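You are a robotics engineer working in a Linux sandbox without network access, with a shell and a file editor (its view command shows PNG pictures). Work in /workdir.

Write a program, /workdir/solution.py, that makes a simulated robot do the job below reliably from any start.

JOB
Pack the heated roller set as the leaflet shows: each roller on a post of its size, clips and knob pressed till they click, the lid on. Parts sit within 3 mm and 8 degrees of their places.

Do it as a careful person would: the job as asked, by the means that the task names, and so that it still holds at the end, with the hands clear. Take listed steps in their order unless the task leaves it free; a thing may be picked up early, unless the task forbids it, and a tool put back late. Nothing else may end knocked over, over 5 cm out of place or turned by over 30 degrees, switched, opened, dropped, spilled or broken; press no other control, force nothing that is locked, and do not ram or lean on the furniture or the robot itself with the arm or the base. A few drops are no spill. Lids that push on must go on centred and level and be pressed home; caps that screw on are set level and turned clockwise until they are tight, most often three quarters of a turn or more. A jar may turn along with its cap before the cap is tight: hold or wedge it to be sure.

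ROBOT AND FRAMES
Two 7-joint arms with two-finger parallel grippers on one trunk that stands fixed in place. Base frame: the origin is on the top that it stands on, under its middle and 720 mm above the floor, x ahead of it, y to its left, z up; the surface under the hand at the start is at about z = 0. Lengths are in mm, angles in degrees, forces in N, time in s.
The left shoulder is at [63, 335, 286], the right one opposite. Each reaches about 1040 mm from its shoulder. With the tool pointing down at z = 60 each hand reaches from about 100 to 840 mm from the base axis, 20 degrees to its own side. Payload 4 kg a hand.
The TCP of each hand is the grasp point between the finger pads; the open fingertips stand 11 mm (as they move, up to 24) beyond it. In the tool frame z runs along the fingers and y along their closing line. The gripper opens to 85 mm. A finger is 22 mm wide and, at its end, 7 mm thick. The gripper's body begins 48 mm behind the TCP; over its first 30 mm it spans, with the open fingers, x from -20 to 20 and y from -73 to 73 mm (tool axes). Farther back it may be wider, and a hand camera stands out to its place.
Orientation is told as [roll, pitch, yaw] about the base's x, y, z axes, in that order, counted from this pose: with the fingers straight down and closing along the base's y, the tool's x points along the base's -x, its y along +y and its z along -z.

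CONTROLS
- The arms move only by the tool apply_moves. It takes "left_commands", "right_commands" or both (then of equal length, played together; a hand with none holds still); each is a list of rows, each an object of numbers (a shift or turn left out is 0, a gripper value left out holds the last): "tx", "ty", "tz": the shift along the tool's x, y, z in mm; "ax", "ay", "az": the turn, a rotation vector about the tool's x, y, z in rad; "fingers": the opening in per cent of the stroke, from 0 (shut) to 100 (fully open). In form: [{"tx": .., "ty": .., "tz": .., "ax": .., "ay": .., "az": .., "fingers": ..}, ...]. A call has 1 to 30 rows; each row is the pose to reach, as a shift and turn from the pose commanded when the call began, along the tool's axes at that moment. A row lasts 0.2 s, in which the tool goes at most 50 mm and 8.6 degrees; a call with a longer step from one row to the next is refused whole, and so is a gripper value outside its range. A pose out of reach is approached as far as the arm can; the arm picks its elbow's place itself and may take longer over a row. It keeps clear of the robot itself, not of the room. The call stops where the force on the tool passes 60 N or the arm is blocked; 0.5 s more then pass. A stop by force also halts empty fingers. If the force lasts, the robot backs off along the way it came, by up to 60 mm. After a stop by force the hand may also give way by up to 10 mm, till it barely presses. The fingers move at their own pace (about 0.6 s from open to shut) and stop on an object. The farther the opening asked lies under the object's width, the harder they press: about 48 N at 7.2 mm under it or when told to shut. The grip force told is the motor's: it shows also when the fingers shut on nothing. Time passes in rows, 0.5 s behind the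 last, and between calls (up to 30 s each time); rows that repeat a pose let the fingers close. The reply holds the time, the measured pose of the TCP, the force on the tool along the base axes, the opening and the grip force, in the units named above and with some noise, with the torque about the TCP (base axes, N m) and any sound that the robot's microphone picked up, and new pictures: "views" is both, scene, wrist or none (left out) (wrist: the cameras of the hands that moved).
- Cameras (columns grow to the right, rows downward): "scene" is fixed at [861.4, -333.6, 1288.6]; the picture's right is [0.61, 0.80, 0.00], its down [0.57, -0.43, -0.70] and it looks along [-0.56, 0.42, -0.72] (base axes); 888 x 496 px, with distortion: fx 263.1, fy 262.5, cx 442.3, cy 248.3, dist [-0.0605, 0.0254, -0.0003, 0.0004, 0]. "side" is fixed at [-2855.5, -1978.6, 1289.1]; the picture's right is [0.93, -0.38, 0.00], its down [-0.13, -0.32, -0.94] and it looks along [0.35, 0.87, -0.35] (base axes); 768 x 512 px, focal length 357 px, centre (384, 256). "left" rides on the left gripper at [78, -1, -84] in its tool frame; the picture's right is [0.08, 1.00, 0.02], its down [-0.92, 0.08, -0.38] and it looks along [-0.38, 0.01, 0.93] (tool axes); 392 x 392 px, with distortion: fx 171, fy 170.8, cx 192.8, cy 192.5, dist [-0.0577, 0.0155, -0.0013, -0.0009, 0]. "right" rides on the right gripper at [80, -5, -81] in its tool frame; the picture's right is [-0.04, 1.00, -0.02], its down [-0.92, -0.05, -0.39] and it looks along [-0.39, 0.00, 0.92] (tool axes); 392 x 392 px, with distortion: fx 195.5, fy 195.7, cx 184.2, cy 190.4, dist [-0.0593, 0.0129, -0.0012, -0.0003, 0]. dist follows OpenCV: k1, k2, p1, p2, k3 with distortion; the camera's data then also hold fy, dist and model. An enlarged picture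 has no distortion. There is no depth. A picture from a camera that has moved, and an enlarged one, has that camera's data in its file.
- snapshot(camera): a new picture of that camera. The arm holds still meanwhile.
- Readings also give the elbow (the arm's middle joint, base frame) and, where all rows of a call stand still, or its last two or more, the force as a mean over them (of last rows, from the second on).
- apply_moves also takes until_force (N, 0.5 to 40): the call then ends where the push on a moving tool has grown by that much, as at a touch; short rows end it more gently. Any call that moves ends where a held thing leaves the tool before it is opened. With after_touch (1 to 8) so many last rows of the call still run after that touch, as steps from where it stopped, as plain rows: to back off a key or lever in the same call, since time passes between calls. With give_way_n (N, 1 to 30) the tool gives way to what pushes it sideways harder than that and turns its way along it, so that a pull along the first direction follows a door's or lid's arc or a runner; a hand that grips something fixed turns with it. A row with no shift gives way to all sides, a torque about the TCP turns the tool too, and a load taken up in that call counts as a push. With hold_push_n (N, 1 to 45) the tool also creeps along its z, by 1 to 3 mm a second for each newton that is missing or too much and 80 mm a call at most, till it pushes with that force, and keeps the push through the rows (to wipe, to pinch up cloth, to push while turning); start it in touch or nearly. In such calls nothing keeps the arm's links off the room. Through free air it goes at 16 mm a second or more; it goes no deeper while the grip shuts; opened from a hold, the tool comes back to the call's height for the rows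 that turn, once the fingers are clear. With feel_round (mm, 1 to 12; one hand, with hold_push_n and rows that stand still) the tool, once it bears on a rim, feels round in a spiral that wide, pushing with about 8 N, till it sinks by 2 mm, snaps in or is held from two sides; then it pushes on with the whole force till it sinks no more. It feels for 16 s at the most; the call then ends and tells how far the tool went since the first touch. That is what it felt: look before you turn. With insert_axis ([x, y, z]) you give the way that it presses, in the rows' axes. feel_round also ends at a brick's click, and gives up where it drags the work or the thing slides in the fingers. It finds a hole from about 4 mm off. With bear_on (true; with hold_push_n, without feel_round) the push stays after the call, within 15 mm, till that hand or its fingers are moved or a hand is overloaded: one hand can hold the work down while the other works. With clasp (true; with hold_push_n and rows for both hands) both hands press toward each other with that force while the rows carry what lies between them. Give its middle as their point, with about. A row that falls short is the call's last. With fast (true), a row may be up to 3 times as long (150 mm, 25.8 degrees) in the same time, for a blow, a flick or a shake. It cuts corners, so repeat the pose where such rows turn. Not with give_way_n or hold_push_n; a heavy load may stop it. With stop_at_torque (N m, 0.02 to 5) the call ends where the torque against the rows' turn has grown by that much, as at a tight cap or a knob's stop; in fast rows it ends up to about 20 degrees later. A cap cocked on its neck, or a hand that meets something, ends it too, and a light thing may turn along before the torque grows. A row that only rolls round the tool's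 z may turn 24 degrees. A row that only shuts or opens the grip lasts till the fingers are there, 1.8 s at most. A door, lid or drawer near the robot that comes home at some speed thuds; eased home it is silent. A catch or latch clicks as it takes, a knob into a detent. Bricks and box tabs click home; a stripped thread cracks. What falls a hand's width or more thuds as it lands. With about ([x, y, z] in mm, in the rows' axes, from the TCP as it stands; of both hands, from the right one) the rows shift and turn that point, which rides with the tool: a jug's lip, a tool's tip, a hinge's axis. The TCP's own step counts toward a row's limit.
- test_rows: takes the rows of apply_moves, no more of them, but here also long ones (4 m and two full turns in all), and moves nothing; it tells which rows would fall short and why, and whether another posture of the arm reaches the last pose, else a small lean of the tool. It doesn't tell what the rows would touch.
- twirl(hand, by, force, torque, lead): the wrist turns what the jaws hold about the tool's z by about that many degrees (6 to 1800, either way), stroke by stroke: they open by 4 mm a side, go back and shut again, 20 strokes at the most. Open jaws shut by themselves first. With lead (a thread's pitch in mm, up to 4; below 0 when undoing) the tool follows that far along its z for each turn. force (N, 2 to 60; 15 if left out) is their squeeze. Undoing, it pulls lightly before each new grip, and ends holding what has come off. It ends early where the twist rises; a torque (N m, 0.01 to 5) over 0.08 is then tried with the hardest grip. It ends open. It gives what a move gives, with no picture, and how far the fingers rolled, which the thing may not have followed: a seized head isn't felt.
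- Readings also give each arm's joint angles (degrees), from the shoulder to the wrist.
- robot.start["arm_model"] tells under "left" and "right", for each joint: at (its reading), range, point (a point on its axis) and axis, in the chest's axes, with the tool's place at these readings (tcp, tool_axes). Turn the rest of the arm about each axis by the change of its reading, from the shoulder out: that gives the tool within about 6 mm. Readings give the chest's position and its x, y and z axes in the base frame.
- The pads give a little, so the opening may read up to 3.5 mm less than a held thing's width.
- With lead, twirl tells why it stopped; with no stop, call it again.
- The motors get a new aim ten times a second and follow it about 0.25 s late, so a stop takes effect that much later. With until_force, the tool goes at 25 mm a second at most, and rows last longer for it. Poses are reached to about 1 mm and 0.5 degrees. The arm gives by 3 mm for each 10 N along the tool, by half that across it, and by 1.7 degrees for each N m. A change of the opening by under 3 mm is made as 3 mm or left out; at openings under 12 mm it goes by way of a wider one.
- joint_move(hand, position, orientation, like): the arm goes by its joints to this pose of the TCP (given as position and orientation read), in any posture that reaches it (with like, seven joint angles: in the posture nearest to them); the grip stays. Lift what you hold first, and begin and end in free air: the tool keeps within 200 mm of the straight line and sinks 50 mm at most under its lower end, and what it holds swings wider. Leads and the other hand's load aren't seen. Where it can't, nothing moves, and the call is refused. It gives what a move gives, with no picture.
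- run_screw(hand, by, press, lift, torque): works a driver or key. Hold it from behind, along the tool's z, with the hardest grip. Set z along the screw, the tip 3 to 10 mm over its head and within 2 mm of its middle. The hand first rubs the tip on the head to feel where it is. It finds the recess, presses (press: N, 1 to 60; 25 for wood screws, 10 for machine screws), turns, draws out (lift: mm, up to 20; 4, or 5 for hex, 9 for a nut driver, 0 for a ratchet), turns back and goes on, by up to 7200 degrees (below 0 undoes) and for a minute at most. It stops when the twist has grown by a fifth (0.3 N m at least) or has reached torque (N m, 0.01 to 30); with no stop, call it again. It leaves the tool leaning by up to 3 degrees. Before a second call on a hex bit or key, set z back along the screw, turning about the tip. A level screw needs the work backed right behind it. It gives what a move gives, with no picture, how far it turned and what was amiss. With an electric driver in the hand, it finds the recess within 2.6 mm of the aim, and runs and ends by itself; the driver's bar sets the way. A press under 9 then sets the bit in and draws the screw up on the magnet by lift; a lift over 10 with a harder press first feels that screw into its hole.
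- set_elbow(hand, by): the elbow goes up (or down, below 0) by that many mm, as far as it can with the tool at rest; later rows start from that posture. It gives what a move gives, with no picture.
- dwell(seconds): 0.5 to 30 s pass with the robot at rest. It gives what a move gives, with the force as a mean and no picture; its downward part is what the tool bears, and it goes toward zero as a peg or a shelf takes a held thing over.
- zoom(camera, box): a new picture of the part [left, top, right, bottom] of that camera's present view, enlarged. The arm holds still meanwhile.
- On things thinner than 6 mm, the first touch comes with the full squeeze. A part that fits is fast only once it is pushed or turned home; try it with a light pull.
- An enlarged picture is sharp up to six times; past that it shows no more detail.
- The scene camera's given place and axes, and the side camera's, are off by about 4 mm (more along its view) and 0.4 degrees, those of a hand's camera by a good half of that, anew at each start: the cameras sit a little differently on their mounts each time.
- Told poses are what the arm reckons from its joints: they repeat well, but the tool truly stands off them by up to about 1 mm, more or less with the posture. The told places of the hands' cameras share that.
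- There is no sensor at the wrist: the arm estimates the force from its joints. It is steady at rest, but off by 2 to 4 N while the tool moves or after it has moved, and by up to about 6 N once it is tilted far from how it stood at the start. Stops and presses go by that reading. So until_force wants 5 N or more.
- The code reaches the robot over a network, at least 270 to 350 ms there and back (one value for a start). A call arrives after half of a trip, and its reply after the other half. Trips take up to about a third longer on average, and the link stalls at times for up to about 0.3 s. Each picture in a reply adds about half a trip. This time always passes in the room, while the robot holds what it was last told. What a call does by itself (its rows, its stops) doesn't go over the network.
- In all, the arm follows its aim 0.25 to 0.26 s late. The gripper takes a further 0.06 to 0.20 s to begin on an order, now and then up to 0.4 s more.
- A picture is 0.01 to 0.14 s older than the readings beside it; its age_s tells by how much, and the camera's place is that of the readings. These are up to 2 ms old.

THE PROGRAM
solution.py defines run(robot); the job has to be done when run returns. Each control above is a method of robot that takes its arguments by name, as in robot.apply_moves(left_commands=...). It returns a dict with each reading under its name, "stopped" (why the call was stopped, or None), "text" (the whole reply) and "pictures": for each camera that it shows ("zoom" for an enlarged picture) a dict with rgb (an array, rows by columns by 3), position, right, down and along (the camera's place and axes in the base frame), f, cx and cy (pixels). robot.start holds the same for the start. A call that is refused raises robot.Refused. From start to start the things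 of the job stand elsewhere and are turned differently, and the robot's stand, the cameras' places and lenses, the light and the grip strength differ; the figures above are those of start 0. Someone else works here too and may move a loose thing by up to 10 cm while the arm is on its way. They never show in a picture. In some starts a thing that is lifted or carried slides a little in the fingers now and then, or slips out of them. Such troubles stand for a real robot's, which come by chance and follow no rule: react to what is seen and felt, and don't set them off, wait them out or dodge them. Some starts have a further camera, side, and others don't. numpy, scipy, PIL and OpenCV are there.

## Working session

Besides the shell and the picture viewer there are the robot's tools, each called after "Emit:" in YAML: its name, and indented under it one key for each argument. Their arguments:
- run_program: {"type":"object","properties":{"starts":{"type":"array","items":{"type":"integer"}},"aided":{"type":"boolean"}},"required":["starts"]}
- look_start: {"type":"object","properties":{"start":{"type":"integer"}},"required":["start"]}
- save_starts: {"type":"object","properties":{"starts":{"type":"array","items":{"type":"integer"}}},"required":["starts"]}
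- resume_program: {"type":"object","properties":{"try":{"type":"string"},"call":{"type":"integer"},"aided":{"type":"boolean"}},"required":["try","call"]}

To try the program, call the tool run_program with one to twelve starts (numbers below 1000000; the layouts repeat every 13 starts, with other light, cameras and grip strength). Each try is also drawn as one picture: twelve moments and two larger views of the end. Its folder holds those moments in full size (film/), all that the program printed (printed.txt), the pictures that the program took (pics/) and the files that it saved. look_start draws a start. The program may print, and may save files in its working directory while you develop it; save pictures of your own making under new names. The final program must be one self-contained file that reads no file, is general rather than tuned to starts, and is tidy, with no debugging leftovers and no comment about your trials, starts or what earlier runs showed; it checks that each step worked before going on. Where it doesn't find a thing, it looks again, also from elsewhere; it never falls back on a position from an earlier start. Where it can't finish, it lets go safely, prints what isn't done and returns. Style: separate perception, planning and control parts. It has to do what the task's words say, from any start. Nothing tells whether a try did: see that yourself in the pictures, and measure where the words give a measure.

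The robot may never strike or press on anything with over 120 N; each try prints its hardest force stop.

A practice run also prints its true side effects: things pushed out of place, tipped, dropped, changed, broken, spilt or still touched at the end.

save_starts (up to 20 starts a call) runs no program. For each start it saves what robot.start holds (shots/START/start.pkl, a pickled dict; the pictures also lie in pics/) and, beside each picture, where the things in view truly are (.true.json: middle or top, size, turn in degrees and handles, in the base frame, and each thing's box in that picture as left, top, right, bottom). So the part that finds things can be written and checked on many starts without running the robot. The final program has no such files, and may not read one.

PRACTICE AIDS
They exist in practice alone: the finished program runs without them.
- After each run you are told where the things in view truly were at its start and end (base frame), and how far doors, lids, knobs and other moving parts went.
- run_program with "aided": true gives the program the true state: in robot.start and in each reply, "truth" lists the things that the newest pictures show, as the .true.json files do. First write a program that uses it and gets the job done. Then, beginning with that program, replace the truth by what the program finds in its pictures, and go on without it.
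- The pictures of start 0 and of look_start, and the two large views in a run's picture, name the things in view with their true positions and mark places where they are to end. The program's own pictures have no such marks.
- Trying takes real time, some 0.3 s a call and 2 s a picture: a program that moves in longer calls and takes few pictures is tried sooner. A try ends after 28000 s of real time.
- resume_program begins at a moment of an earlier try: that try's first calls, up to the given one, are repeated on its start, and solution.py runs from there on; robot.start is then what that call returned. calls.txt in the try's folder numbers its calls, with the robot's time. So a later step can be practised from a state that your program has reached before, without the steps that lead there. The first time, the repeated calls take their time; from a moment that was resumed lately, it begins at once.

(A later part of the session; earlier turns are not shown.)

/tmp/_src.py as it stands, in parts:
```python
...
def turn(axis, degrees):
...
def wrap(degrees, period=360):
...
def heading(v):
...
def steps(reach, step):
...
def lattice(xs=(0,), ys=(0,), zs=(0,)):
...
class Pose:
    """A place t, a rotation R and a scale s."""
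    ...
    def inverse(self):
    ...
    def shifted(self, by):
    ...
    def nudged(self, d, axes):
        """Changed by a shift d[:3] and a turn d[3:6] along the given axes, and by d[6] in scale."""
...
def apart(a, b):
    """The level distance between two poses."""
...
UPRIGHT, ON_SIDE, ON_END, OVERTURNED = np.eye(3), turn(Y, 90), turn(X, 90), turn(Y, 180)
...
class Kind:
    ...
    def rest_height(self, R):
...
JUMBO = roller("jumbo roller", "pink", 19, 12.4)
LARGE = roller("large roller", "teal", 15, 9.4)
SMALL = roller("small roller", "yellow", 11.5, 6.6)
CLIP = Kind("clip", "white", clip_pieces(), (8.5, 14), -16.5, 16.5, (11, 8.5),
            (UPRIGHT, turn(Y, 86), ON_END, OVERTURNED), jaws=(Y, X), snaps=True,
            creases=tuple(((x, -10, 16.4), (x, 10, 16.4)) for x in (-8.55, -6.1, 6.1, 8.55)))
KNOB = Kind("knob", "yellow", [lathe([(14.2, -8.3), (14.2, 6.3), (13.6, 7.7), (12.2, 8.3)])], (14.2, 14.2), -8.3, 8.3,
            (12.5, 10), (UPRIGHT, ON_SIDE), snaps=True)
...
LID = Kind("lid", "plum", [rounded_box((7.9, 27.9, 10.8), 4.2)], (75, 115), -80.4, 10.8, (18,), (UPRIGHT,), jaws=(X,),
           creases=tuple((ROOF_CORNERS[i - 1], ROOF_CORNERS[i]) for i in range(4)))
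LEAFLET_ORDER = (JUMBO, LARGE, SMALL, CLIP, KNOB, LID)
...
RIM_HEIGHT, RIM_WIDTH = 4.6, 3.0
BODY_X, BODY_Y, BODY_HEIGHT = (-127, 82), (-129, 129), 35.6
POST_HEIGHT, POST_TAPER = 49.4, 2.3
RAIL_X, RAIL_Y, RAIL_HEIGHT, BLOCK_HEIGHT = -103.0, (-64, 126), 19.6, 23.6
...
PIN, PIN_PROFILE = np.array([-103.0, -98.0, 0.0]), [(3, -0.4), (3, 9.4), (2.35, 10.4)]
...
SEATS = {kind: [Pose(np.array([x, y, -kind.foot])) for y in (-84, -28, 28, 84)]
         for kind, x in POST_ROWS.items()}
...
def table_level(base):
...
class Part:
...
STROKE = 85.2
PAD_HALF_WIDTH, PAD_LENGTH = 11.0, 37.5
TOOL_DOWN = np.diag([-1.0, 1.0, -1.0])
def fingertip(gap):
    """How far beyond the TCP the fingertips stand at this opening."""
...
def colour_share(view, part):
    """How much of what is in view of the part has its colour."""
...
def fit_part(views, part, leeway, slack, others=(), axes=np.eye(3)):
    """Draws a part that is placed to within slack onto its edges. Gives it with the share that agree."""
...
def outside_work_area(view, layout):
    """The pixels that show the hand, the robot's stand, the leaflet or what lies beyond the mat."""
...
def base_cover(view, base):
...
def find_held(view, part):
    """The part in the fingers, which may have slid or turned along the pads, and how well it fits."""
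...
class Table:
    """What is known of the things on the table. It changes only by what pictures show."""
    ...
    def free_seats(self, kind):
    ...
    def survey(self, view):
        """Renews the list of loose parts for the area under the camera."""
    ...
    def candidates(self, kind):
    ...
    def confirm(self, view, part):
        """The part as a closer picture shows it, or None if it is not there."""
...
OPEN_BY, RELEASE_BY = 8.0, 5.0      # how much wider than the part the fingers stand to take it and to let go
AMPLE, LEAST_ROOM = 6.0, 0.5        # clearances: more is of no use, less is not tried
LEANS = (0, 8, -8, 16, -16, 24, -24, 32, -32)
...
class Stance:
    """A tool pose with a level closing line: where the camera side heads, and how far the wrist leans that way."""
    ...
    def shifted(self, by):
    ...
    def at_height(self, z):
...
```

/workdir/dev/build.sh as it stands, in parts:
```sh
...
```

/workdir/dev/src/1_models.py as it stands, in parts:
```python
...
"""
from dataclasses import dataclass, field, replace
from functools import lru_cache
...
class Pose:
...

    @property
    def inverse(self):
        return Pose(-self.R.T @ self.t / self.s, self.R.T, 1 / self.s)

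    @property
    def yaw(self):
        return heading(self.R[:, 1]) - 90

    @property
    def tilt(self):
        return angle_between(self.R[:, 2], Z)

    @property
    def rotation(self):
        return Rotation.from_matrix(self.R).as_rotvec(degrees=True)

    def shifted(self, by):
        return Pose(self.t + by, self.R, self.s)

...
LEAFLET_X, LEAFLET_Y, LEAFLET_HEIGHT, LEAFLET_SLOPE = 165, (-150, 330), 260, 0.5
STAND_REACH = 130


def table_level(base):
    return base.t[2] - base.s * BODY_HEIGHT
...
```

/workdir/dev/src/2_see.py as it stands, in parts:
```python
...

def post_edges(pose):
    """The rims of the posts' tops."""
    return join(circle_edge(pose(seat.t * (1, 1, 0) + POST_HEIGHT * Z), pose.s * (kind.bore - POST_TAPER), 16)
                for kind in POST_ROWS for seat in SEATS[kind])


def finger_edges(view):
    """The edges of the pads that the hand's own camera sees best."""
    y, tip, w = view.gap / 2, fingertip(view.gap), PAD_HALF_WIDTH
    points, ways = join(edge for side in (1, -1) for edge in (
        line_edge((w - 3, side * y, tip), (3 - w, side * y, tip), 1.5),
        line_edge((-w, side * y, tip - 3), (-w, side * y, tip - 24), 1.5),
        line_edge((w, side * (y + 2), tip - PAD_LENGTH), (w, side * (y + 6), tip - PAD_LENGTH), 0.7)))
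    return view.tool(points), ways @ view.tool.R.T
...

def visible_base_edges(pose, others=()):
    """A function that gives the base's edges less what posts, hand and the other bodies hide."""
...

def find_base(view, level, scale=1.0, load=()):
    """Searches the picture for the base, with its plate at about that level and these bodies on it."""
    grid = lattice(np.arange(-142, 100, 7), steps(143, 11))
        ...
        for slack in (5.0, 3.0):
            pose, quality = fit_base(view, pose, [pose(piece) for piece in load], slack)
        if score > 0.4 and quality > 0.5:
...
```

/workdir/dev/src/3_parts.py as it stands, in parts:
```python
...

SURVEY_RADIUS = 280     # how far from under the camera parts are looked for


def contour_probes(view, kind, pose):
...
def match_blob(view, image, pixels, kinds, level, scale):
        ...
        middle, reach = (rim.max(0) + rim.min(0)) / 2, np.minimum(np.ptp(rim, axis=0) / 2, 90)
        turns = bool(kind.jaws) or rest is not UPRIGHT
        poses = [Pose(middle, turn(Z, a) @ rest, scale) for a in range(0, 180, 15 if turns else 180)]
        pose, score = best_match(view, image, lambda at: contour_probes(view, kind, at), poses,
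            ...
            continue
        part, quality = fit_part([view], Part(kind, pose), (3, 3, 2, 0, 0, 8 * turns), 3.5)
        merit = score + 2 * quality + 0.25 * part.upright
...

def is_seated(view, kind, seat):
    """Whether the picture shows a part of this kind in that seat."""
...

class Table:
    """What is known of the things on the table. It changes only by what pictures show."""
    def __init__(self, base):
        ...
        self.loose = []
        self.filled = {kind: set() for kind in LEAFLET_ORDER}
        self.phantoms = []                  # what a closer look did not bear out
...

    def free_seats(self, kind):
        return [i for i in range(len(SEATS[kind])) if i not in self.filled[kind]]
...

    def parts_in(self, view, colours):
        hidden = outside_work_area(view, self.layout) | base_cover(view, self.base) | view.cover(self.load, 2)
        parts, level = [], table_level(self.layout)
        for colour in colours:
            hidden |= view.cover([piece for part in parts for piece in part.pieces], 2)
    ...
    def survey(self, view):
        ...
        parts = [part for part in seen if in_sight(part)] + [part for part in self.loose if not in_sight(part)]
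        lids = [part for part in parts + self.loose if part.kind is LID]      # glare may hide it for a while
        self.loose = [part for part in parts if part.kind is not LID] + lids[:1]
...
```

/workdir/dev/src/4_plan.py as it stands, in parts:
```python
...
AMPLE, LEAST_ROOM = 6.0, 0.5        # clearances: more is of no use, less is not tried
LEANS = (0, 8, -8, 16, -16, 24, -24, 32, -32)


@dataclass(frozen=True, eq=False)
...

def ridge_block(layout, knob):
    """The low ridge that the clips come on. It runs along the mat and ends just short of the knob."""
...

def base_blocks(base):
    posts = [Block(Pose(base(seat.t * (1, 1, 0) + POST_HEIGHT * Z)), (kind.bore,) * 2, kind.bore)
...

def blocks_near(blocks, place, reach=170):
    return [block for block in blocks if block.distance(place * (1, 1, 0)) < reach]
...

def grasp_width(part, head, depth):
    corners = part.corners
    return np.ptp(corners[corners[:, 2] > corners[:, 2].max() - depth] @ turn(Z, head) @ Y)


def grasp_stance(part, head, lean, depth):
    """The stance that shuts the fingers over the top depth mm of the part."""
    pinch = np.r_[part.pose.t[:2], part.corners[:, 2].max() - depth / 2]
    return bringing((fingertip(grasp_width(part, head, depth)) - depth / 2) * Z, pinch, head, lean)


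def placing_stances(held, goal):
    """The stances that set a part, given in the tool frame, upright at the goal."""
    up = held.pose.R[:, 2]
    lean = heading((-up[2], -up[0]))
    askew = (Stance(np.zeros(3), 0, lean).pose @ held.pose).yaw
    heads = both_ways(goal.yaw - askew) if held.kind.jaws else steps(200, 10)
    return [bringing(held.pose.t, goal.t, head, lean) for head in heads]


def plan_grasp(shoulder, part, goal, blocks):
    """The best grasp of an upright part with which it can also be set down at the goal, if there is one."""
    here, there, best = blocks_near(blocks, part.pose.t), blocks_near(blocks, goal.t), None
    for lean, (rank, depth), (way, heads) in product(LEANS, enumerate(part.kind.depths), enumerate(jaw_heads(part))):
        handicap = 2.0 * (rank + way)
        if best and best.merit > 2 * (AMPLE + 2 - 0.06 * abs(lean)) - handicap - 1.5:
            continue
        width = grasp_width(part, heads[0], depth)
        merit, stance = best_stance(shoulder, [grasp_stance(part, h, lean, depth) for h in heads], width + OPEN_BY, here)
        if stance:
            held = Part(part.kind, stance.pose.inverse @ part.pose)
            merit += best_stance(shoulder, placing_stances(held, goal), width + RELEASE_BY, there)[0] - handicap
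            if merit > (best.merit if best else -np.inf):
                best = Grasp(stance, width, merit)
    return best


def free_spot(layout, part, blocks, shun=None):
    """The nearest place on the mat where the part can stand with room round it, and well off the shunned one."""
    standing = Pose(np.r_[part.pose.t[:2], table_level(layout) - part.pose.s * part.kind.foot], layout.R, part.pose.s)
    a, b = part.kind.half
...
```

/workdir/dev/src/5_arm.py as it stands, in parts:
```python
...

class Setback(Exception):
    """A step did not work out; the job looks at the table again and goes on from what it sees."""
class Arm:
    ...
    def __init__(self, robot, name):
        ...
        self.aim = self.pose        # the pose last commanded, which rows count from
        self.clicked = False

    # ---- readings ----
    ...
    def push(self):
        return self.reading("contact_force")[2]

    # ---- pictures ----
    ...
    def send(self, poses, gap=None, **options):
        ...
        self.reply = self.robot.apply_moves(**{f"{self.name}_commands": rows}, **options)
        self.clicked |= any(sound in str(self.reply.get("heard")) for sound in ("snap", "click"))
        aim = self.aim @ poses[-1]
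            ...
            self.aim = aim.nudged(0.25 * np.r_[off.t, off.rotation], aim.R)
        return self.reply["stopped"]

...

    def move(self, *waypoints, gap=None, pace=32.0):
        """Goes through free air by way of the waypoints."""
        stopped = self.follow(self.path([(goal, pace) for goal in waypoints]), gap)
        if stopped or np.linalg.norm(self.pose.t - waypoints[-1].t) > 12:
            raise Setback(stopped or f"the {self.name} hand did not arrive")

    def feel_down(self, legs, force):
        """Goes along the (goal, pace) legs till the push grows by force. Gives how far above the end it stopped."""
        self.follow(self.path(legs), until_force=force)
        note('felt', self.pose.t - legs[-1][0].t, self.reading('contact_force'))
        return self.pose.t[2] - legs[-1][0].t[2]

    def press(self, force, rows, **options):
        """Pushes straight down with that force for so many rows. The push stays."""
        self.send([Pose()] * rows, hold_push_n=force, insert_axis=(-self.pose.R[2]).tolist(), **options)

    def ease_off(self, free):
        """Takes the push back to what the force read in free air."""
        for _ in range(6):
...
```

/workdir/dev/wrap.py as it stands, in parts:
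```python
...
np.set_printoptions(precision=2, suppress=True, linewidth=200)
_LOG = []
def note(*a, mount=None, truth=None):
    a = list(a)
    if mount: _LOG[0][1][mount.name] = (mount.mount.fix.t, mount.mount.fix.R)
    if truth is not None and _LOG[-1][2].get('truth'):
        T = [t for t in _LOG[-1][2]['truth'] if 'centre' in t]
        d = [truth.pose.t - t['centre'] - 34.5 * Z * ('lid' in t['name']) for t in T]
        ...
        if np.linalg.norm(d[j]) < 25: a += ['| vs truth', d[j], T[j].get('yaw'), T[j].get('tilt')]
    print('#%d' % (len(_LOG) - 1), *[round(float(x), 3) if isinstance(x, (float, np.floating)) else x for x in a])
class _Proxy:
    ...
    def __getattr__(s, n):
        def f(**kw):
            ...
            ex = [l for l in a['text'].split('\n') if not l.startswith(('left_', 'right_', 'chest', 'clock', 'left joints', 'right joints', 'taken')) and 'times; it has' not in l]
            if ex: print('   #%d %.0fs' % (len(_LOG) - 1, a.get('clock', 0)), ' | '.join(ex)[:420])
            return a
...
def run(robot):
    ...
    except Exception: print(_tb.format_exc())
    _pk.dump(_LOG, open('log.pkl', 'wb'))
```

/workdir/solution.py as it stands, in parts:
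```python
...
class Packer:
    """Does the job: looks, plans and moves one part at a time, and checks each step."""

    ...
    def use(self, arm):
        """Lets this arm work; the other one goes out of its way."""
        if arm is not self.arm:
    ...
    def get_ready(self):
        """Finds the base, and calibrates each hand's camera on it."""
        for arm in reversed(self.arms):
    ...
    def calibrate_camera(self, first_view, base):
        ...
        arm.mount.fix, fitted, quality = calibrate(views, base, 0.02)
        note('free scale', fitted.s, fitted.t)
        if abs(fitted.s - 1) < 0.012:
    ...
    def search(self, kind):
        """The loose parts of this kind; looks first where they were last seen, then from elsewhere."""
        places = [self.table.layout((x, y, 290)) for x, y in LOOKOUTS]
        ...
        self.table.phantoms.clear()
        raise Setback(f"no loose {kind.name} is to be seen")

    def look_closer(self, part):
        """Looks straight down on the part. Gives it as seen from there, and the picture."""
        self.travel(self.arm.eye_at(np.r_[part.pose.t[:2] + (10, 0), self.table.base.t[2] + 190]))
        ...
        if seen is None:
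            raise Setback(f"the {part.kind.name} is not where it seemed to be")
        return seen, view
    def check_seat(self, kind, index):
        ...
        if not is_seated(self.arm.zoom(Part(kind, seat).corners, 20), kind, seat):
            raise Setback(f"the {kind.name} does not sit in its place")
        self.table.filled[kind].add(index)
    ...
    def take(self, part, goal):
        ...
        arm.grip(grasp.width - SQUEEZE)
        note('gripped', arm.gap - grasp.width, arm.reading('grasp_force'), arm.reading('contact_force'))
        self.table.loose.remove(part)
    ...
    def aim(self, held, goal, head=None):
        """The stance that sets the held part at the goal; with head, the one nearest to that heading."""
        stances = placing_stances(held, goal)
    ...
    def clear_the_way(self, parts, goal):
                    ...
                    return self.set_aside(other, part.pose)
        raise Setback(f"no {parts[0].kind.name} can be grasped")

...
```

```bash
cd /workdir/dev; cp -r src src_bak1; python - <<'E'
from ed import ed
# ---------- models
ed(1,'''    @property
    def upright(self):
        return self.pose.tilt < 20
''','''    @property
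    def extent(self):
        """Points that span all that is seen of it."""
        return np.vstack([self.corners] + [self.pose(ends) for ends in self.kind.creases])

    @property
    def footprint(self):
        (a, b), foot = self.kind.half, self.kind.foot
        return self.pose(lattice((-a, a), (-b, b), (foot,)))

    @property
    def top(self):
        return self.corners[:, 2].max()

    @property
    def upright(self):
        return self.pose.tilt < 20
''')
# ---------- perception
ed(2,('def post_edges(','def finger_edges'),'''def post_edges(pose):
    """The rims of the posts' tops."""
    return join(circle_edge(pose(seat.t * (1, 1, 0) + POST_HEIGHT * Z), pose.s * (kind.bore - POST_TAPER), 16)
                for kind in POST_ROWS for seat in SEATS[kind])


def roller_top_edges(pose, packed):
    """The inner and outer rims of the packed rollers, which are given in the base's frame."""
    return [circle_edge((pose @ part.pose)(part.kind.top * Z), pose.s * radius, 16)
            for part in packed if part.kind.bore for radius in (part.kind.bore, part.kind.half[0])]


''',
('def visible_base_edges(','def find_base'),'''def visible_base_edges(pose, packed=(), in_front=()):
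    """A function that gives the edges of the base and its packed rollers, less what is hidden."""
    masks = {}

    def edges_of(view, at):
        if view not in masks:
            above = view.cover(in_front, 2) | view.hand_cover()
            parts = above | view.cover([pose(piece) for part in packed for piece in part.pieces], 2)
            masks[view] = above, parts, parts | view.cover(post_pieces(pose), 2)
        above, parts, posts = masks[view]
        return join([unhidden(view, edges, above) for edges in roller_top_edges(at, packed)]
                    + [unhidden(view, post_edges(at), parts), unhidden(view, base_edges(view, at), posts)])
    return edges_of


def fit_base(view, guess, slack, packed=(), in_front=()):
    """The base near where it is thought to be (within slack), and how well it fits."""
    widest = max(2.0, 1.5 * slack / view.mm_per_pixel(guess.t))
    return fit_pose([view], visible_base_edges(guess, packed, in_front), guess,
                    slack * np.array([1, 1, 0.5, 0, 0, 0.2]), np.geomspace(widest, 1.5, 4))


''',
'''def find_base(view, level, scale=1.0, load=()):
    """Searches the picture for the base, with its plate at about that level and these bodies on it."""''',
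'''def find_base(view, level, scale=1.0, packed=()):
    """Searches the picture for the base, with its plate at about that level and these parts packed on it."""''',
'fit_base(view, pose, [pose(piece) for piece in load], slack)','fit_base(view, pose, slack, packed)')
ed(3,
"for a in range(0, 180, 15 if turns else 180)]","for a in yaws]",
'''        turns = bool(kind.jaws) or rest is not UPRIGHT
''','''        lying = abs(rest[2, 2]) < 0.5
        yaws = range(0, 360 if lying and not kind.bore else 180, 15 if lying or kind.jaws else 180)
''','8 * turns','8 * (len(yaws) > 1)',
('def is_seated(','class Table'),'''def fits_seat(part, seat):
    """Whether the part is centred on the seat, with no corner standing high."""
    high = (part.footprint[:, 2] - seat(part.kind.foot * Z)[2]).max()
    note('fits?', part.kind.name, part.pose.t - seat.t, part.pose.tilt, wrap(part.pose.yaw - seat.yaw, 180) * bool(part.kind.jaws), high)
    return apart(part.pose, seat) < TOLERANCE and high < TOLERANCE


def is_seated(view, kind, seat):
    """Whether the picture shows a part of this kind in that seat."""
    part, quality = fit_part([view], Part(kind, seat), (0.5, 0.5, 3) + (0.5 * (kind is LID),) * 3, 2.5)
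    note('seated?', quality, colour_share(view, part))
    return quality > 0.45 and colour_share(view, part) > 0.3 and fits_seat(part, seat)


''',
'''SURVEY_RADIUS = 280     # how far from under the camera parts are looked for
''','''SURVEY_RADIUS = 280     # how far from under the camera parts are looked for
TOLERANCE = 3.0         # how far from its place a packed part may sit
''',
('    def free_seats(','    def parts_in'),'''    def free_seats(self):
        """The kinds and numbers of the seats that are still to be filled, in the leaflet's order."""
        return [(kind, i) for kind in LEAFLET_ORDER for i in range(len(SEATS[kind])) if (kind, i) not in self.filled]

    def packed(self, base=Pose()):
        """The packed parts, on a base that stands there."""
        return [Part(kind, base @ SEATS[kind][i]) for kind, i in self.filled]

    def track_base(self, view, slack, in_front=()):
        """Draws the base onto the picture. Tells whether it was found within slack of its place."""
        pose, quality = fit_base(view, self.base, slack, self.packed(), in_front)
        note('base', pose.t - self.base.t, wrap(pose.yaw - self.base.yaw), quality)
        if quality > 0.5:
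            self.base = pose
        return quality > 0.5

    def regain_base(self, view):
        """Finds the base again after it was moved. Tells whether that worked."""
        pose = find_base(view, self.base.t[2], self.base.s, self.packed())
        if pose:
            self.base = replace(pose, t=view.on_level(view.project(pose.t), self.base.t[2])[0])
        return pose is not None

''',
"self.filled = {kind: set() for kind in LEAFLET_ORDER}","self.filled = []                    # the kinds and numbers of the filled seats",
'''        hidden = outside_work_area(view, self.layout) | base_cover(view, self.base) | view.cover(self.load, 2)
''','''        hidden = outside_work_area(view, self.layout) | base_cover(view, self.base)
        hidden |= view.cover([piece for part in self.packed(self.base) for piece in part.pieces], 2)
''',
"      # glare may hide it for a while","      # there is only one")
# ---------- planning
ed(4,
('def ridge_block(','def base_blocks'),'''def ridge_block(layout, knob, hanging_clip=None):
    """The low ridge that the clips come on. It runs along the mat, nearly in line with the knob, and ends short of it."""
    x, y, _ = layout.inverse(knob.t)
    xs = layout.inverse(hanging_clip.t)[0] + np.array([-3, 3]) if hanging_clip else (x - 11, x + 11)
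    return box_block(layout, xs, (y + 21, y + 215), RIDGE_HEIGHT - BODY_HEIGHT)


''',
'''LEANS = (0, 8, -8, 16, -16, 24, -24, 32, -32)
''','''LEANS = (0, 8, -8, 16, -16, 24, -24, 32, -32)
TURNING_LEANS = (-45, 40, -53, -37)  # with these a part can be given a quarter turn
''',
('def grasp_width(',None),'''def grasp_width(part, head, depth):
    corners = part.corners
    return np.ptp(corners[corners[:, 2] > part.top - depth] @ turn(Z, head) @ Y)


def grasp_depths(part):
    """How far under the part's top the fingertips may go; if it is not upright, nearly to the table."""
    return part.kind.depths if part.upright else (np.ptp(part.corners[:, 2]) - 3.0,)


def grasp_stance(part, head, lean, depth):
    """The stance that shuts the fingers over the top depth mm of the part."""
    tip, place = fingertip(grasp_width(part, head, depth)), part.pose.t[:2]
    if part.upright:
        return bringing((tip - depth / 2) * Z, np.r_[place, part.top - depth / 2], head, lean)
    lowest = np.array([PAD_HALF_WIDTH * np.sign(lean), 0, tip])
    return bringing(lowest, np.r_[place, part.top - depth], head, lean)


@dataclass(frozen=True, eq=False)
class Spot(Pose):
    """A place on the mat where a part may face any way that one of these headings of the hand gives it."""
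    heads: tuple = tuple(steps(200, 10))


def placing_stances(held, goal):
    """The stances that set a part, given in the tool frame, down at the goal."""
    up = held.pose.R @ goal.R[2]
    if held.kind.bore and up[2] > 0:        # a roller's ends are alike
        up = -up
    lean = heading((-up[2], -up[0]))
    if abs(up[1]) > 0.7 or abs(lean) > 65:
        return []
    if isinstance(goal, Spot):
        heads = goal.heads
    elif held.kind.jaws:
        heads = both_ways(goal.yaw - (Stance(np.zeros(3), 0, lean).pose @ held.pose).yaw)
    else:
        heads = steps(200, 10)
    return [bringing(held.pose.t, goal.t, head, lean) for head in heads]


def plan_grasp(shoulder, part, goal, blocks):
    """The best grasp of the part with which it can also be set down at the goal, if there is one."""
    here, there, best = blocks_near(blocks, part.pose.t), blocks_near(blocks, goal.t), None
    leans = TURNING_LEANS if abs(part.pose.tilt - goal.tilt) > 45 else LEANS if part.upright else LEANS[:1]
    for lean, (rank, depth), (way, heads) in product(leans, enumerate(grasp_depths(part)), enumerate(jaw_heads(part))):
        handicap = 2.0 * (rank + way)
        if best and best.merit > 2 * (AMPLE + 2 - 0.06 * abs(lean)) - handicap - 1.5:
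            continue
        width = grasp_width(part, heads[0], depth)
        merit, stance = best_stance(shoulder, [grasp_stance(part, h, lean, depth) for h in heads], width + OPEN_BY, here)
        if stance:
            held = Part(part.kind, stance.pose.inverse @ part.pose)
            merit += best_stance(shoulder, placing_stances(held, goal), width + RELEASE_BY, there)[0] - handicap
            if merit > (best.merit if best else -np.inf):
                best = Grasp(stance, width, merit)
    return best


def overhang(stance, held=None):
    """How far the hand and what it holds reach under the TCP."""
    points = np.vstack([hand_points(15)] + ([held.corners, held.footprint] if held else []))
    return -(points @ stance.pose.R[2]).min()


def widest_opening(stance, width, blocks):
    """How wide the fingers can stand in this stance, so that the camera sees a part of that width between them."""
    gaps = [min(STROKE, width + more) for more in (35, 20)]
    return next((gap for gap in gaps if room_round(stance.pose(hand_points(round(gap))), blocks) > 3), width + OPEN_BY)


def free_places(layout, part, blocks, shun=None):
    """Places on the mat near the part with room round them, and well off the shunned pose; the best first."""
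    level, (a, b) = table_level(layout), part.kind.half
    footprint = lattice(np.linspace(-a, a, int(a / 5) + 2), np.linspace(-b, b, int(b / 5) + 2), (2,)) @ layout.R.T
    blocks = [block for block in blocks if block.pose.t[2] > level + 2]

    def merit(place):
        room = room_round(place + footprint, blocks, 20 if part.kind is LID else 60)
        off = min(np.hypot(*(place + footprint - shun.t)[:, :2].T).min(), 90) if shun else 0
        return 3 * room + off - 0.2 * np.linalg.norm(place - part.pose.t) - 1000 * (room < 8)
    chosen = []
    for place in sorted(layout(lattice(np.arange(*MAT_X, 20), np.arange(*MAT_Y, 20), (-BODY_HEIGHT,))), key=merit)[::-1]:
        if len(chosen) < 5 and merit(place) > -500 and all(np.linalg.norm(place - other) > 55 for other in chosen):
            chosen.append(place)
    return chosen


def resting_at(place, part, layout, righted):
    """How the part is to rest at this place of the mat: as it does now, or a quarter turn nearer to upright."""
    kind, scale = part.kind, part.pose.s
    if kind is LID:
        return Pose(place - scale * kind.foot * Z, layout.R, scale)
    if part.upright or righted:
        R = kind.rests[int(part.pose.tilt > 135)]
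        return Spot(place + scale * kind.rest_height(R) * Z, R, scale)
    return Spot(place + scale * kind.rest_height(part.pose.R) * Z, part.pose.R, scale, (-90, 90))
''','def blocks_near(blocks, place, reach=170):','def blocks_near(blocks, place, reach=190):')
ed(1,'''STAND_REACH = 130
''','''STAND_REACH = 130
MAT_X, MAT_Y = (-80, 121), (-440, 281)      # the part of the mat on which things may be set aside
RIDGE_HEIGHT = 20.0
''')
# ---------- arm
ed(5,'''        self.clicked = False
''','''        self.free_push = 0.0        # what the push read when the hand last hung free
        self.clicks = 0             # how often it heard a part click home, less how often one came off
''',
'''        return self.reading("contact_force")[2]
''','''        return self.reading("contact_force")[2] - self.free_push

    @property
    def gripping(self):
        return self.reading("grasp_force") > 6 and self.gap > 3
''',
('        self.clicked |= any','        return self.reply["stopped"]'),'''        heard = str(self.reply.get("heard"))
        self.clicks += heard.count("snap") + heard.count("click") - heard.count("pop")
        self.aim = self.aim @ poses[-1]
        off = self.aim.inverse @ self.pose
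        if not self.reply["stopped"] and np.linalg.norm(off.t) < 2 and np.linalg.norm(off.rotation) < 1.5:
            self.aim = self.aim.nudged(0.25 * np.r_[off.t, off.rotation], self.aim.R)
        elif self.reply["stopped"] or self.push < TOUCH:
            self.aim = self.pose
''',
('    def move(self','    def press('),'''    def move(self, *waypoints, gap=None, pace=32.0):
        """Goes through free air by way of the waypoints."""
        for goals in (waypoints, waypoints[-1:]):
            stopped = self.follow(self.path([(goal, pace) for goal in goals]), gap)
            if stopped or np.linalg.norm(self.reading("contact_force")) > 15:
                raise Setback(stopped or f"the {self.name} hand met something")
            if np.linalg.norm(self.pose.t - waypoints[-1].t) < 3:
                self.free_push = self.reading("contact_force")[2]
                return
        raise Setback(f"the {self.name} hand did not arrive")

    def feel_down(self, legs, force=TOUCH):
        """Goes along the (goal, pace) legs till the push grows by force. Gives how far above the end it stopped."""
        self.follow(self.path(legs), until_force=force)
        note('felt', self.pose.t - legs[-1][0].t, self.reading('contact_force'))
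        return self.pose.t[2] - legs[-1][0].t[2]

''',
('    def ease_off(',None),'''    def ease_off(self):
        """Draws back till the hand no longer pushes down."""
        for _ in range(6):
            if self.push < 4:
                break
            self.send([Pose(share * 0.4 * self.push * self.pose.R[2]) for share in (0.5, 1)])
            note('ease', self.push, self.pose.t)
            self.aim = self.pose

    def grip(self, gap):
        self.send([Pose()], gap)

    def unfold(self, stance):
        """Goes to the stance by the joints, into the posture with the elbow up."""
        angles = Rotation.from_matrix(stance.pose.R @ TOOL_DOWN).as_euler("xyz", degrees=True)
        self.reply = self.robot.joint_move(hand=self.name, position=stance.t.tolist(), orientation=angles.tolist(),
                                           like=posture(self.shoulder, stance).tolist())
        self.aim = self.pose if self.reply["stopped"] else stance.pose

    def keep_posture(self):
        """Rows let the posture drift toward the joints' ends; this takes it back. The hand has to be high up."""
        if abs(self.reading("joint angles") - posture(self.shoulder, self.stance)).max() > 20:
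            note('drift', self.reading("joint angles"))
            with suppress(self.robot.Refused):
                self.unfold(self.stance)
''',
'''class Setback(''','''TOUCH = 8.0         # the push that counts as a touch


class Setback(''')
ed(1,'from dataclasses','from contextlib import suppress\nfrom dataclasses')
E
cat > src/6_job.py <<'E'


CARRY_HEIGHT = 72.0         # over the plate: what hangs above this passes over everything
ENTRY_HEIGHT = {JUMBO: POST_HEIGHT, LARGE: POST_HEIGHT, SMALL: POST_HEIGHT,     # where a part meets its seat
                CLIP: BLOCK_HEIGHT - 6.5, KNOB: PIN_PROFILE[-1][1] - 1.5, LID: RIM_HEIGHT + 0.5}
LOOKOUTS = ((60, 190), (30, -330), (60, -60), (60, 380), (30, -500), (170, -300))      # in the base's frame
SQUEEZE = 10.0              # how far under a part's width the fingers are sent
PRESSES = (25, 35, 45)      # the pushes that are tried in turn till a part clicks
SPARE_TRIES = 8             # how many setbacks and detours one seat may cost


class Packer:
    """Does the job: looks, plans and moves one part at a time, and checks each step."""

    def __init__(self, robot):
        self.arms = [Arm(robot, "left"), Arm(robot, "right")]
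        self.arm = self.arms[1]
        self.troubles = (Setback, robot.Refused)
        self.table = None
        self.held = None        # the part in the fingers, in the tool frame
        self.knob_start = self.hanging_clip = None      # these tell where the clips' ridge is

    @property
    def clicks(self):
        return sum(arm.clicks for arm in self.arms)

    def blocks(self, *without):
        """All that the hand has to keep clear of."""
        table = self.table
        parts = [part for part in table.loose + table.packed(table.base) if part not in without]
        ridge = [ridge_block(table.layout, self.knob_start, self.hanging_clip)] if self.knob_start else []
        return [b for part in parts for b in part_blocks(part)] + base_blocks(table.base) + room_blocks(table.layout) + ridge

    # ---- getting about ----

    def use(self, arm):
        """Lets this arm work; the other one goes out of its way."""
        if arm is not self.arm:
            self.travel(self.arm.rest)
            self.arm = arm

    def clear_height(self, *stances):
        """The height at which the hand, in these stances, and what it holds pass over everything."""
        return self.table.base.t[2] + CARRY_HEIGHT + max(28, *(overhang(stance, self.held) for stance in stances))

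    def travel(self, goal, gap=None):
        """Rises clear of the table, crosses over and comes down."""
        here = self.arm.stance
        clear = self.clear_height(here, goal) if self.table else here.t[2]
        self.arm.move(*[stance.at_height(clear) for stance in (here, goal) if stance.t[2] < clear - 1], goal, gap=gap)

    def rise(self, at_least=0.0):
        here = self.arm.stance
        self.arm.move(here.at_height(max(here.t[2] + at_least, self.clear_height(here))), pace=15.0)

    # ---- looking ----

    def get_ready(self):
        """Finds the base, and calibrates each hand's camera on it."""
        for arm in reversed(self.arms):
            arm.unfold(arm.rest)
        for arm in reversed(self.arms):
            self.use(arm)
            base = self.search_base()
        self.table = Table(base)

    def search_base(self):
        for x, y in ((430, 120 + 80 * self.arm.side), (520, 100), (430, 250 * self.arm.side), (430, -100)):
            self.arm.move(self.arm.eye_at(np.array([x, y, 370.0])), gap=STROKE)
            view = self.arm.snapshot()
            base = find_base(view, BODY_HEIGHT)
            base = base and self.calibrate_camera(view, base)
            if base:
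                return base
        raise Setback(f"the {self.arm.name} camera does not find the base")

    def calibrate_camera(self, first_view, base):
        """Looks at the base from three more sides. Gives its pose if the pictures agree."""
        arm, views = self.arm, [first_view]
        for head, height in ((-90 * arm.side, 270), (0, 210), (80 * arm.side, 270)):
            arm.move(arm.eye_at(base((-20, 0, height)) + 50 * turn(Z, head) @ X, head))
            fingers = arm.pose(lattice((-PAD_HALF_WIDTH, PAD_HALF_WIDTH), (-50, 50), (-13, 11)))
            views.append(arm.zoom(np.vstack([base(lattice((-110, 70), (-112, 112))), fingers]), 6))
        fix, fitted, quality = calibrate(views, base, 0.02)
        note('free scale', fitted.s, fitted.t)
        if abs(fitted.s - 1) < 0.012:       # so small a difference cannot be told from the camera's own error
            fix, fitted, quality = calibrate(views, base, 0.0)
        if quality < 0.5:
            return None
        arm.mount.fix = fix
        note('cal', arm.name, fitted.t, fitted.yaw, quality, mount=arm)
        return fitted

    def look_from(self, place):
        """A picture from high up, taken by the nearer hand."""
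        self.use(self.arms[int(place[1] < 60)])
        self.travel(self.arm.eye_at(place), STROKE)
        self.arm.keep_posture()
        return self.arm.snapshot()

    def look_for_base(self):
        """Finds the base again, which may have been moved."""
        table = self.table
        for x, y in ((40, 0), (40, -130), (40, 130), (120, 0)):
            view = self.look_from(table.layout((x, y, 310)))
            if table.track_base(view, 3.0) or table.regain_base(view):
                return
        raise Setback("the base is not to be seen")

    def search(self, kind):
        """The loose parts of this kind; looks first where they were last seen, then from elsewhere."""
        table = self.table
        places = [table.layout((x, y, 290)) for x, y in LOOKOUTS]
        known = table.candidates(kind)
        if known:
            places[:2] = sorted(places[:2], key=lambda place: np.linalg.norm(place - known[0].pose.t))
        elif not kind.bore:
            places[:2] = places[1::-1]
        for place in places:
            table.survey(self.look_from(place))
            note('survey', ' '.join(p.kind.name[:2] + ('' if p.upright else '_') for p in table.loose))
            self.knob_start = self.knob_start or next((k.pose for k in table.candidates(KNOB) if k.pose.t[1] < 0), None)
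            if table.candidates(kind):
                return table.candidates(kind)
        table.phantoms.clear()
        raise Setback(f"no loose {kind.name} is to be seen")

    def look_closer(self, part):
        """Looks straight down on the part. Gives it as seen from there, and the picture."""
        self.travel(self.arm.eye_at(np.r_[part.pose.t[:2] + (10, 0), self.table.base.t[2] + 190]), STROKE)
        view = self.arm.zoom(part.extent, 30)
        seen = self.table.confirm(view, part)
        if seen is None:
            raise Setback(f"the {part.kind.name} is not where it seemed to be")
        return seen, view

    def look_at_held(self):
        """Measures how the part sits in the fingers now. Gives it in the base frame."""
        kind = self.held.kind
        if not self.arm.gripping:
            raise Setback(f"the {kind.name} has left the fingers")
        part = Part(kind, self.arm.pose @ self.held.pose)
        view = self.arm.zoom(part.extent, 14)
        seen, quality = find_held(view, part)
        note('held', (seen.pose.t - part.pose.t) @ view.tool.R, Rotation.from_matrix(seen.pose.R @ part.pose.R.T).as_rotvec(degrees=True) @ view.tool.R, quality, truth=seen)
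        if quality < 0.4:
            raise Setback(f"the {kind.name} is not to be seen in the fingers")
        self.held = Part(kind, view.tool.inverse @ seen.pose)
        return seen

    def sees_seated(self, kind, index):
        seat = self.table.seat(kind, index)
        return is_seated(self.arm.zoom(Part(kind, seat).extent, 20), kind, seat)

    # ---- taking and carrying ----

    def grasp_for(self, part, goal, *ignored):
        return plan_grasp(self.arm.shoulder, part, goal, self.blocks(part, *ignored))

    def take(self, part, first_view, goal):
        """Grasps the part, which that picture showed, so that it can be set down at the goal."""
        arm, kind, grasp = self.arm, part.kind, self.grasp_for(part, goal)
        if grasp is None:
            raise Setback(f"there is no room to grasp the {kind.name}")
        stance = grasp.stance
        hover = stance.at_height(part.top + overhang(stance) + 13)
        self.travel(hover, widest_opening(hover, grasp.width, self.blocks(part)))
        turns = bool(kind.jaws) or not part.upright
        seen, quality = fit_part([first_view, arm.zoom(part.extent, 12)], part, (3, 3, 4, 0, 0, 4 * turns), 3.0)
        note('take', part.kind.name, seen.pose.t, seen.pose.t - part.pose.t, seen.pose.yaw, seen.pose.tilt, quality, 'grasp', stance.head, stance.lean, grasp.merit, truth=seen)
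        if quality < 0.3:
            raise Setback(f"the {kind.name} has moved")
        if kind is CLIP and part.upright and seen.footprint[0, 2] > table_level(self.table.base) + 2.5:
            self.hanging_clip = seen.pose
        stance = replace(stance.shifted(seen.pose.t - part.pose.t), head=stance.head + wrap(seen.pose.yaw - part.pose.yaw))
        arm.move(stance.at_height(hover.t[2] - 7), gap=grasp.width + OPEN_BY, pace=3.0)
        if arm.feel_down([(stance, 4.0)]) > 2.5:
            raise Setback(f"the fingers met something beside the {kind.name}")
        arm.grip(grasp.width - SQUEEZE)
        note('gripped', arm.gap - grasp.width, arm.reading('grasp_force'), arm.reading('contact_force'))
        if not (arm.gripping and -5 < arm.gap - grasp.width < 3):
            arm.grip(grasp.width + OPEN_BY)
            raise Setback(f"the fingers did not get hold of the {kind.name}")
        self.table.loose.remove(part)
        pose = arm.pose.inverse @ seen.pose
        self.held = Part(kind, replace(pose, t=pose.t * (1, 0, 1)))

    def aim(self, goal, head=None):
        """The stance that sets the held part at the goal; with head, the one nearest to that heading."""
        stances = placing_stances(self.held, goal)
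        if head is None:
            stance = best_stance(self.arm.shoulder, stances, self.arm.gap + RELEASE_BY, blocks_near(self.blocks(), goal.t))[1]
        else:
            stance = min(stances, key=lambda stance: abs(stance.head - head), default=None)
        if stance is None:
            raise Setback(f"the {self.held.kind.name} cannot be set down as it is held")
        return stance

    def carry_over(self, stance):
        """Lifts the held part and carries it to high over this stance."""
        here = self.arm.stance
        high = self.clear_height(here, stance)
        lifted = here.at_height(high)
        self.arm.move(here.at_height(min(here.t[2] + 8, high)), lifted, lifted, stance.at_height(high), pace=25.0)

    def let_go(self):
        self.arm.ease_off()
        self.arm.grip(self.arm.gap + 1 + RELEASE_BY)
        self.held = None
        self.rise(35)

    # ---- setting parts aside and standing them up ----

    def spot_for(self, part, righted, shun=None):
        """A free spot on the mat to which the part can be brought, or None."""
        layout = self.table.layout
        spots = [resting_at(place, part, layout, righted) for place in free_places(layout, part, self.blocks(part), shun)]
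        return next((spot for spot in spots if self.grasp_for(part, spot)), None)

    def lower_onto_mat(self, stance):
        self.arm.move(stance.at_height(self.clear_height(stance)))
        self.arm.feel_down([(stance.shifted(5 * Z), 5.0), (stance.shifted(-2 * Z), 1.5)])
        self.let_go()

    def set_aside(self, part, shun=None):
        """Moves a part to a free spot of the mat, and rights it on the way if it has fallen and there is room."""
        part, view = self.look_closer(part)
        spot = self.spot_for(part, True, shun) or self.spot_for(part, False, shun)
        if spot is None:
            raise Setback(f"there is no room to move the {part.kind.name}")
        note('aside', part.kind.name, part.pose.t, part.pose.tilt, spot.t, spot.tilt)
        self.take(part, view, spot)
        self.carry_over(self.aim(spot))
        self.look_at_held()
        self.lower_onto_mat(self.aim(spot, self.arm.stance.head))

    def put_down(self):
        """Sets what the fingers hold down on the mat: upright if that can be done, else as it hangs."""
        here, layout = self.arm.stance, self.table.layout
        part = Part(self.held.kind, here.pose @ self.held.pose)
        place = (free_places(layout, part, self.blocks()) + [layout((60, -200, -BODY_HEIGHT))])[0]
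        try:
            stance = self.aim(resting_at(place, part, layout, True))
        except Setback:
            stance = replace(here, t=place + overhang(here, self.held) * Z)
        self.carry_over(stance)
        self.lower_onto_mat(stance)

    def clear_the_way(self, parts, seat):
        """Stands up one of these parts if it has fallen, or sets aside a loose part that keeps the hand from them."""
        for part in parts:
            if not part.upright and (self.spot_for(part, True) or self.spot_for(part, False)):
                return self.set_aside(part)
        for part in parts:
            goal = seat if part.upright else Spot(part.pose.t, part.pose.R, part.pose.s)
            for other in sorted(self.table.loose, key=lambda other: apart(other.pose, part.pose))[1:6]:
                if self.grasp_for(part, goal, other) and self.spot_for(other, False, part.pose):
                    return self.set_aside(other, part.pose)
        self.look_closer(parts[0])
        raise Setback(f"no {parts[0].kind.name} can be grasped")

    # ---- packing ----

    def line_up(self, index):
        """From high over its seat, brings the held part to just over it. Gives the stance that seats it."""
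        arm, table, kind = self.arm, self.table, self.held.kind
        part = self.look_at_held()
        span = 70 + 50 * (kind is LID)
        around = table.seat(kind, index)(kind.foot * Z) + lattice((-span, span), (-span, span), (20,))
        if not table.track_base(arm.zoom(around, 0), 1.5, part.pieces):
            raise Setback("the base is not where it was")
        stance = self.aim(table.seat(kind, index), arm.stance.head)
        above = stance.shifted((ENTRY_HEIGHT[kind] + 6) * Z)
        if arm.feel_down([(stance.at_height(self.clear_height(stance) - 5), 5.0), (above, 5.0)], 10.0) > 3:
            raise Setback(f"something is in the way over the {kind.name}'s place")
        self.look_at_held()
        note('place', stance.head, stance.lean, table.seat(kind, index).t)
        return self.aim(table.seat(kind, index), stance.head)

    def press_till_click(self):
        before = self.clicks
        for force in PRESSES:
            self.arm.press(force, 6)
            note('pressed', force, self.clicks, self.arm.pose.t, self.arm.reading('contact_force'))
            if self.clicks > before:
                return True
        return False

    def insert(self, index):
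        """Lowers the held part into its seat, and presses it home if it snaps. Tells whether it went in."""
        arm, kind, clicks = self.arm, self.held.kind, self.clicks
        stance, entry = self.line_up(index), ENTRY_HEIGHT[kind]
        heights = ((entry + 3, 1.5), (max(entry - 5, 3), 2.0), (3, 5.0), (-1, 1.5))
        legs = [(stance.shifted(z * Z), pace) for z, pace in heights]
        short = arm.feel_down(legs, 10.0)
        if kind.snaps and short < 7.5 and self.clicks == clicks:
            self.press_till_click()
        elif kind is LID and short < TOLERANCE:
            arm.press(12, 4)
        arm.ease_off()
        if self.clicks > clicks or (kind.bore and short < 2):
            return True
        return fits_seat(self.look_at_held(), self.table.seat(kind, index))

    def push_home(self, kind, index):
        """Presses on a part in its seat with the fingertips."""
        arm, part = self.arm, Part(kind, self.table.seat(kind, index))
        gap = 2 * kind.bore
        stances = [bringing(fingertip(gap) * Z, part.pose(kind.top * Z), head) for head in jaw_heads(part)[0]]
        stance = best_stance(arm.shoulder, stances, gap, [])[1]
        if stance is None:
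            raise Setback(f"the {kind.name} is out of reach")
        self.travel(stance.at_height(part.top + overhang(stance) + 55), gap)
        if arm.feel_down([(stance.shifted(8 * Z), 5.0), (stance.shifted(-1 * Z), 1.5)]) < 7.5 and kind.snaps:
            self.press_till_click()
        arm.ease_off()
        self.rise(35)
        arm.grip(STROKE)

    def pack_one(self, kind, index):
        """Fills this seat, or does a step that has to come before that."""
        seat, parts = self.table.seat(kind, index), self.search(kind)
        grasps = {part: self.grasp_for(part, seat) for part in parts if part.upright}
        if not any(grasps.values()):
            return self.clear_the_way(parts, seat)
        part, view = self.look_closer(max((part for part in grasps if grasps[part]), key=lambda p: grasps[p].merit))
        if not (part.upright and self.grasp_for(part, seat)):
            return self.clear_the_way([part], seat)
        self.take(part, view, seat)
        for _ in range(3):
            self.carry_over(self.aim(self.table.seat(kind, index)))
            if self.insert(index):
                break
        else:
            raise Setback(f"the {kind.name} does not go into its place")
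        self.let_go()
        if not self.sees_seated(kind, index):
            self.push_home(kind, index)
            if not self.sees_seated(kind, index):
                raise Setback(f"the {kind.name} does not sit in its place")
        self.table.filled.append((kind, index))

    def check_clicks(self):
        """Presses on the clips and the knob once more if fewer of them were heard to click than are packed."""
        snapping = [(kind, index) for kind, index in self.table.filled if kind.snaps]
        for kind, index in reversed(snapping):
            if self.clicks < len(snapping):
                self.push_home(kind, index)

    def free_the_hand(self):
        """After a setback: gets the hand empty and clear of the table."""
        self.arm.ease_off()
        if not self.arm.gripping:
            self.held = None
        self.rise()
        if self.held:
            self.rise(60)
            self.arm.keep_posture()
            self.put_down()

    def fill(self, kind, index):
        """Keeps at one seat till it is filled. Tells whether it is."""
        troubled = False
        for _ in range(1 + SPARE_TRIES):
            note('=====', kind.name, index, self.arm.reply['clock'])
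            try:
                if troubled:
                    self.free_the_hand()
                    self.look_for_base()
                troubled = False
                self.pack_one(kind, index)
                if kind is KNOB:
                    self.check_clicks()
            except self.troubles as trouble:
                print(f"Setback with the {kind.name}: {trouble}")
                troubled = True
            if (kind, index) in self.table.filled:
                return True
        return False

    def withdraw(self):
        """Sets down what is still held and takes the hand away from the work."""
        for _ in range(3):
            with suppress(*self.troubles):
                self.free_the_hand()
                self.rise(30)
                return self.travel(self.arm.rest, STROKE)


def run(robot):
    packer = Packer(robot)
    try:
        packer.get_ready()
    except packer.troubles as trouble:
        print(f"Nothing is packed: {trouble}")
        return
    for kind, index in packer.table.free_seats():
        if not packer.fill(kind, index):
            break
    packer.withdraw()
    left = [kind.name for kind, _ in packer.table.free_seats()]
    print("Not packed: " + ", ".join(left) if left else "The set is packed.")
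E
python - <<'E'
s=open('/workdir/dev/wrap.py').read()
s=s.replace("_LOG = []\n","""_LOG = []
_NOTES = []
_print = print
def _n(*a): _NOTES.append(' '.join(map(str, a)))
def print(*a): _n('PRINT', *a); _print('#%d' % (len(_LOG) - 1), *[str(x)[:110] if 'Traceback' not in str(x) else x for x in a])
""").replace("    print('#%d' % (len(_LOG) - 1), *[round","    _n('#%d' % (len(_LOG) - 1), *[round").replace("if ex: print(","if ex: _n(")
s=s.replace("    _pk.dump(_LOG","    open('notes.txt', 'w').write('\\n'.join(_NOTES) + '\\n')\n    _pk.dump(_LOG")
open('/workdir/dev/wrap.py','w').write(s)
E
./build.sh; cat t11.py | head -30
```

```text
1718 solution.py
exec(open('/workdir/dev/d.py').read())
for s in range(13):
    d='shots/%d'%s
    st=pickle.load(open(d+'/start.pkl','rb'))
    T=json.load(open(d+'/pics/000_scene.true.json'))['things']
    n='right';m=Mount(toolpose(st,n).inverse@camera_pose(st['pictures'][n]))
    v=View(st['pictures'][n],m,85.2);z=T[0]['centre'][2]-30
    b=find_base(v,z+35.6);b=Pose(v.on_level(v.project(b.t),z+35.6)[0],b.R)
    K={'jumbo':JUMBO,'large':LARGE,'small':SMALL,'butte':CLIP,'rolle':LID}
    P=[Part(K[t['name'][:5]],Pose(np.array(t['centre'])+(34.5*Z if 'lid' in t['name'] else 0),turn(Z,t['yaw']-90))) for t in T]
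    done=[];out=[];t0=time.time()
    for k in LEAFLET_ORDER:
        sh=np.array([63,335 if k.bore else -335,286.])
        for seat in SEATS[k]:
            c=[p for p in P if p.kind is k]
            if not c: continue
            G=[(plan_grasp(sh,p,b@seat,base_blocks(b)+room_blocks(b)+[part_block(o) for o in P+done if o is not p]),p) for p in c]
            G=[g for g in G if g[0]]
            if not G: out.append('NONE');continue
            g,p=max(G,key=lambda g:g[0].merit);P.remove(p);done.append(Part(k,b@seat))
            out.append('%s%d %.0f/%d/%d'%(k.name[0],len(G),g.merit,g.stance.head,g.stance.lean))
    print(s,'%.0fs'%(time.time()-t0),' '.join(out))
```

```bash
cd /workdir/dev; python - <<'E'
from ed import ed
ed(4,'''def free_places(layout, part, blocks, shun=None):
    """Places on the mat near the part with room round them, and well off the shunned pose; the best first."""''',
'''def free_places(shoulder, layout, part, blocks, shun=None):
    """Places on the arm's side of the mat with room for the part, and well off the shunned pose; the best first."""''',
('    chosen = []\n','    return chosen'),'''    places, chosen = layout(lattice(np.arange(*MAT_X, 20), np.arange(*MAT_Y, 20), (-BODY_HEIGHT,))), []
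    for place in sorted(places[abs(places[:, 1] - shoulder[1]) < 500], key=merit, reverse=True):
        if len(chosen) < 5 and merit(place) > -500 and all(np.linalg.norm(place - other) > 55 for other in chosen):
            chosen.append(place)
''')
ed(6,'''        spots = [resting_at(place, part, layout, righted) for place in free_places(layout, part, self.blocks(part), shun)]
''','''        places = free_places(self.arm.shoulder, layout, part, self.blocks(part), shun)
        spots = [resting_at(place, part, layout, righted) for place in places]
''','free_places(layout, part, self.blocks())','free_places(self.arm.shoulder, layout, part, self.blocks())')
E
./build.sh
```

```text
1719 solution.py
```

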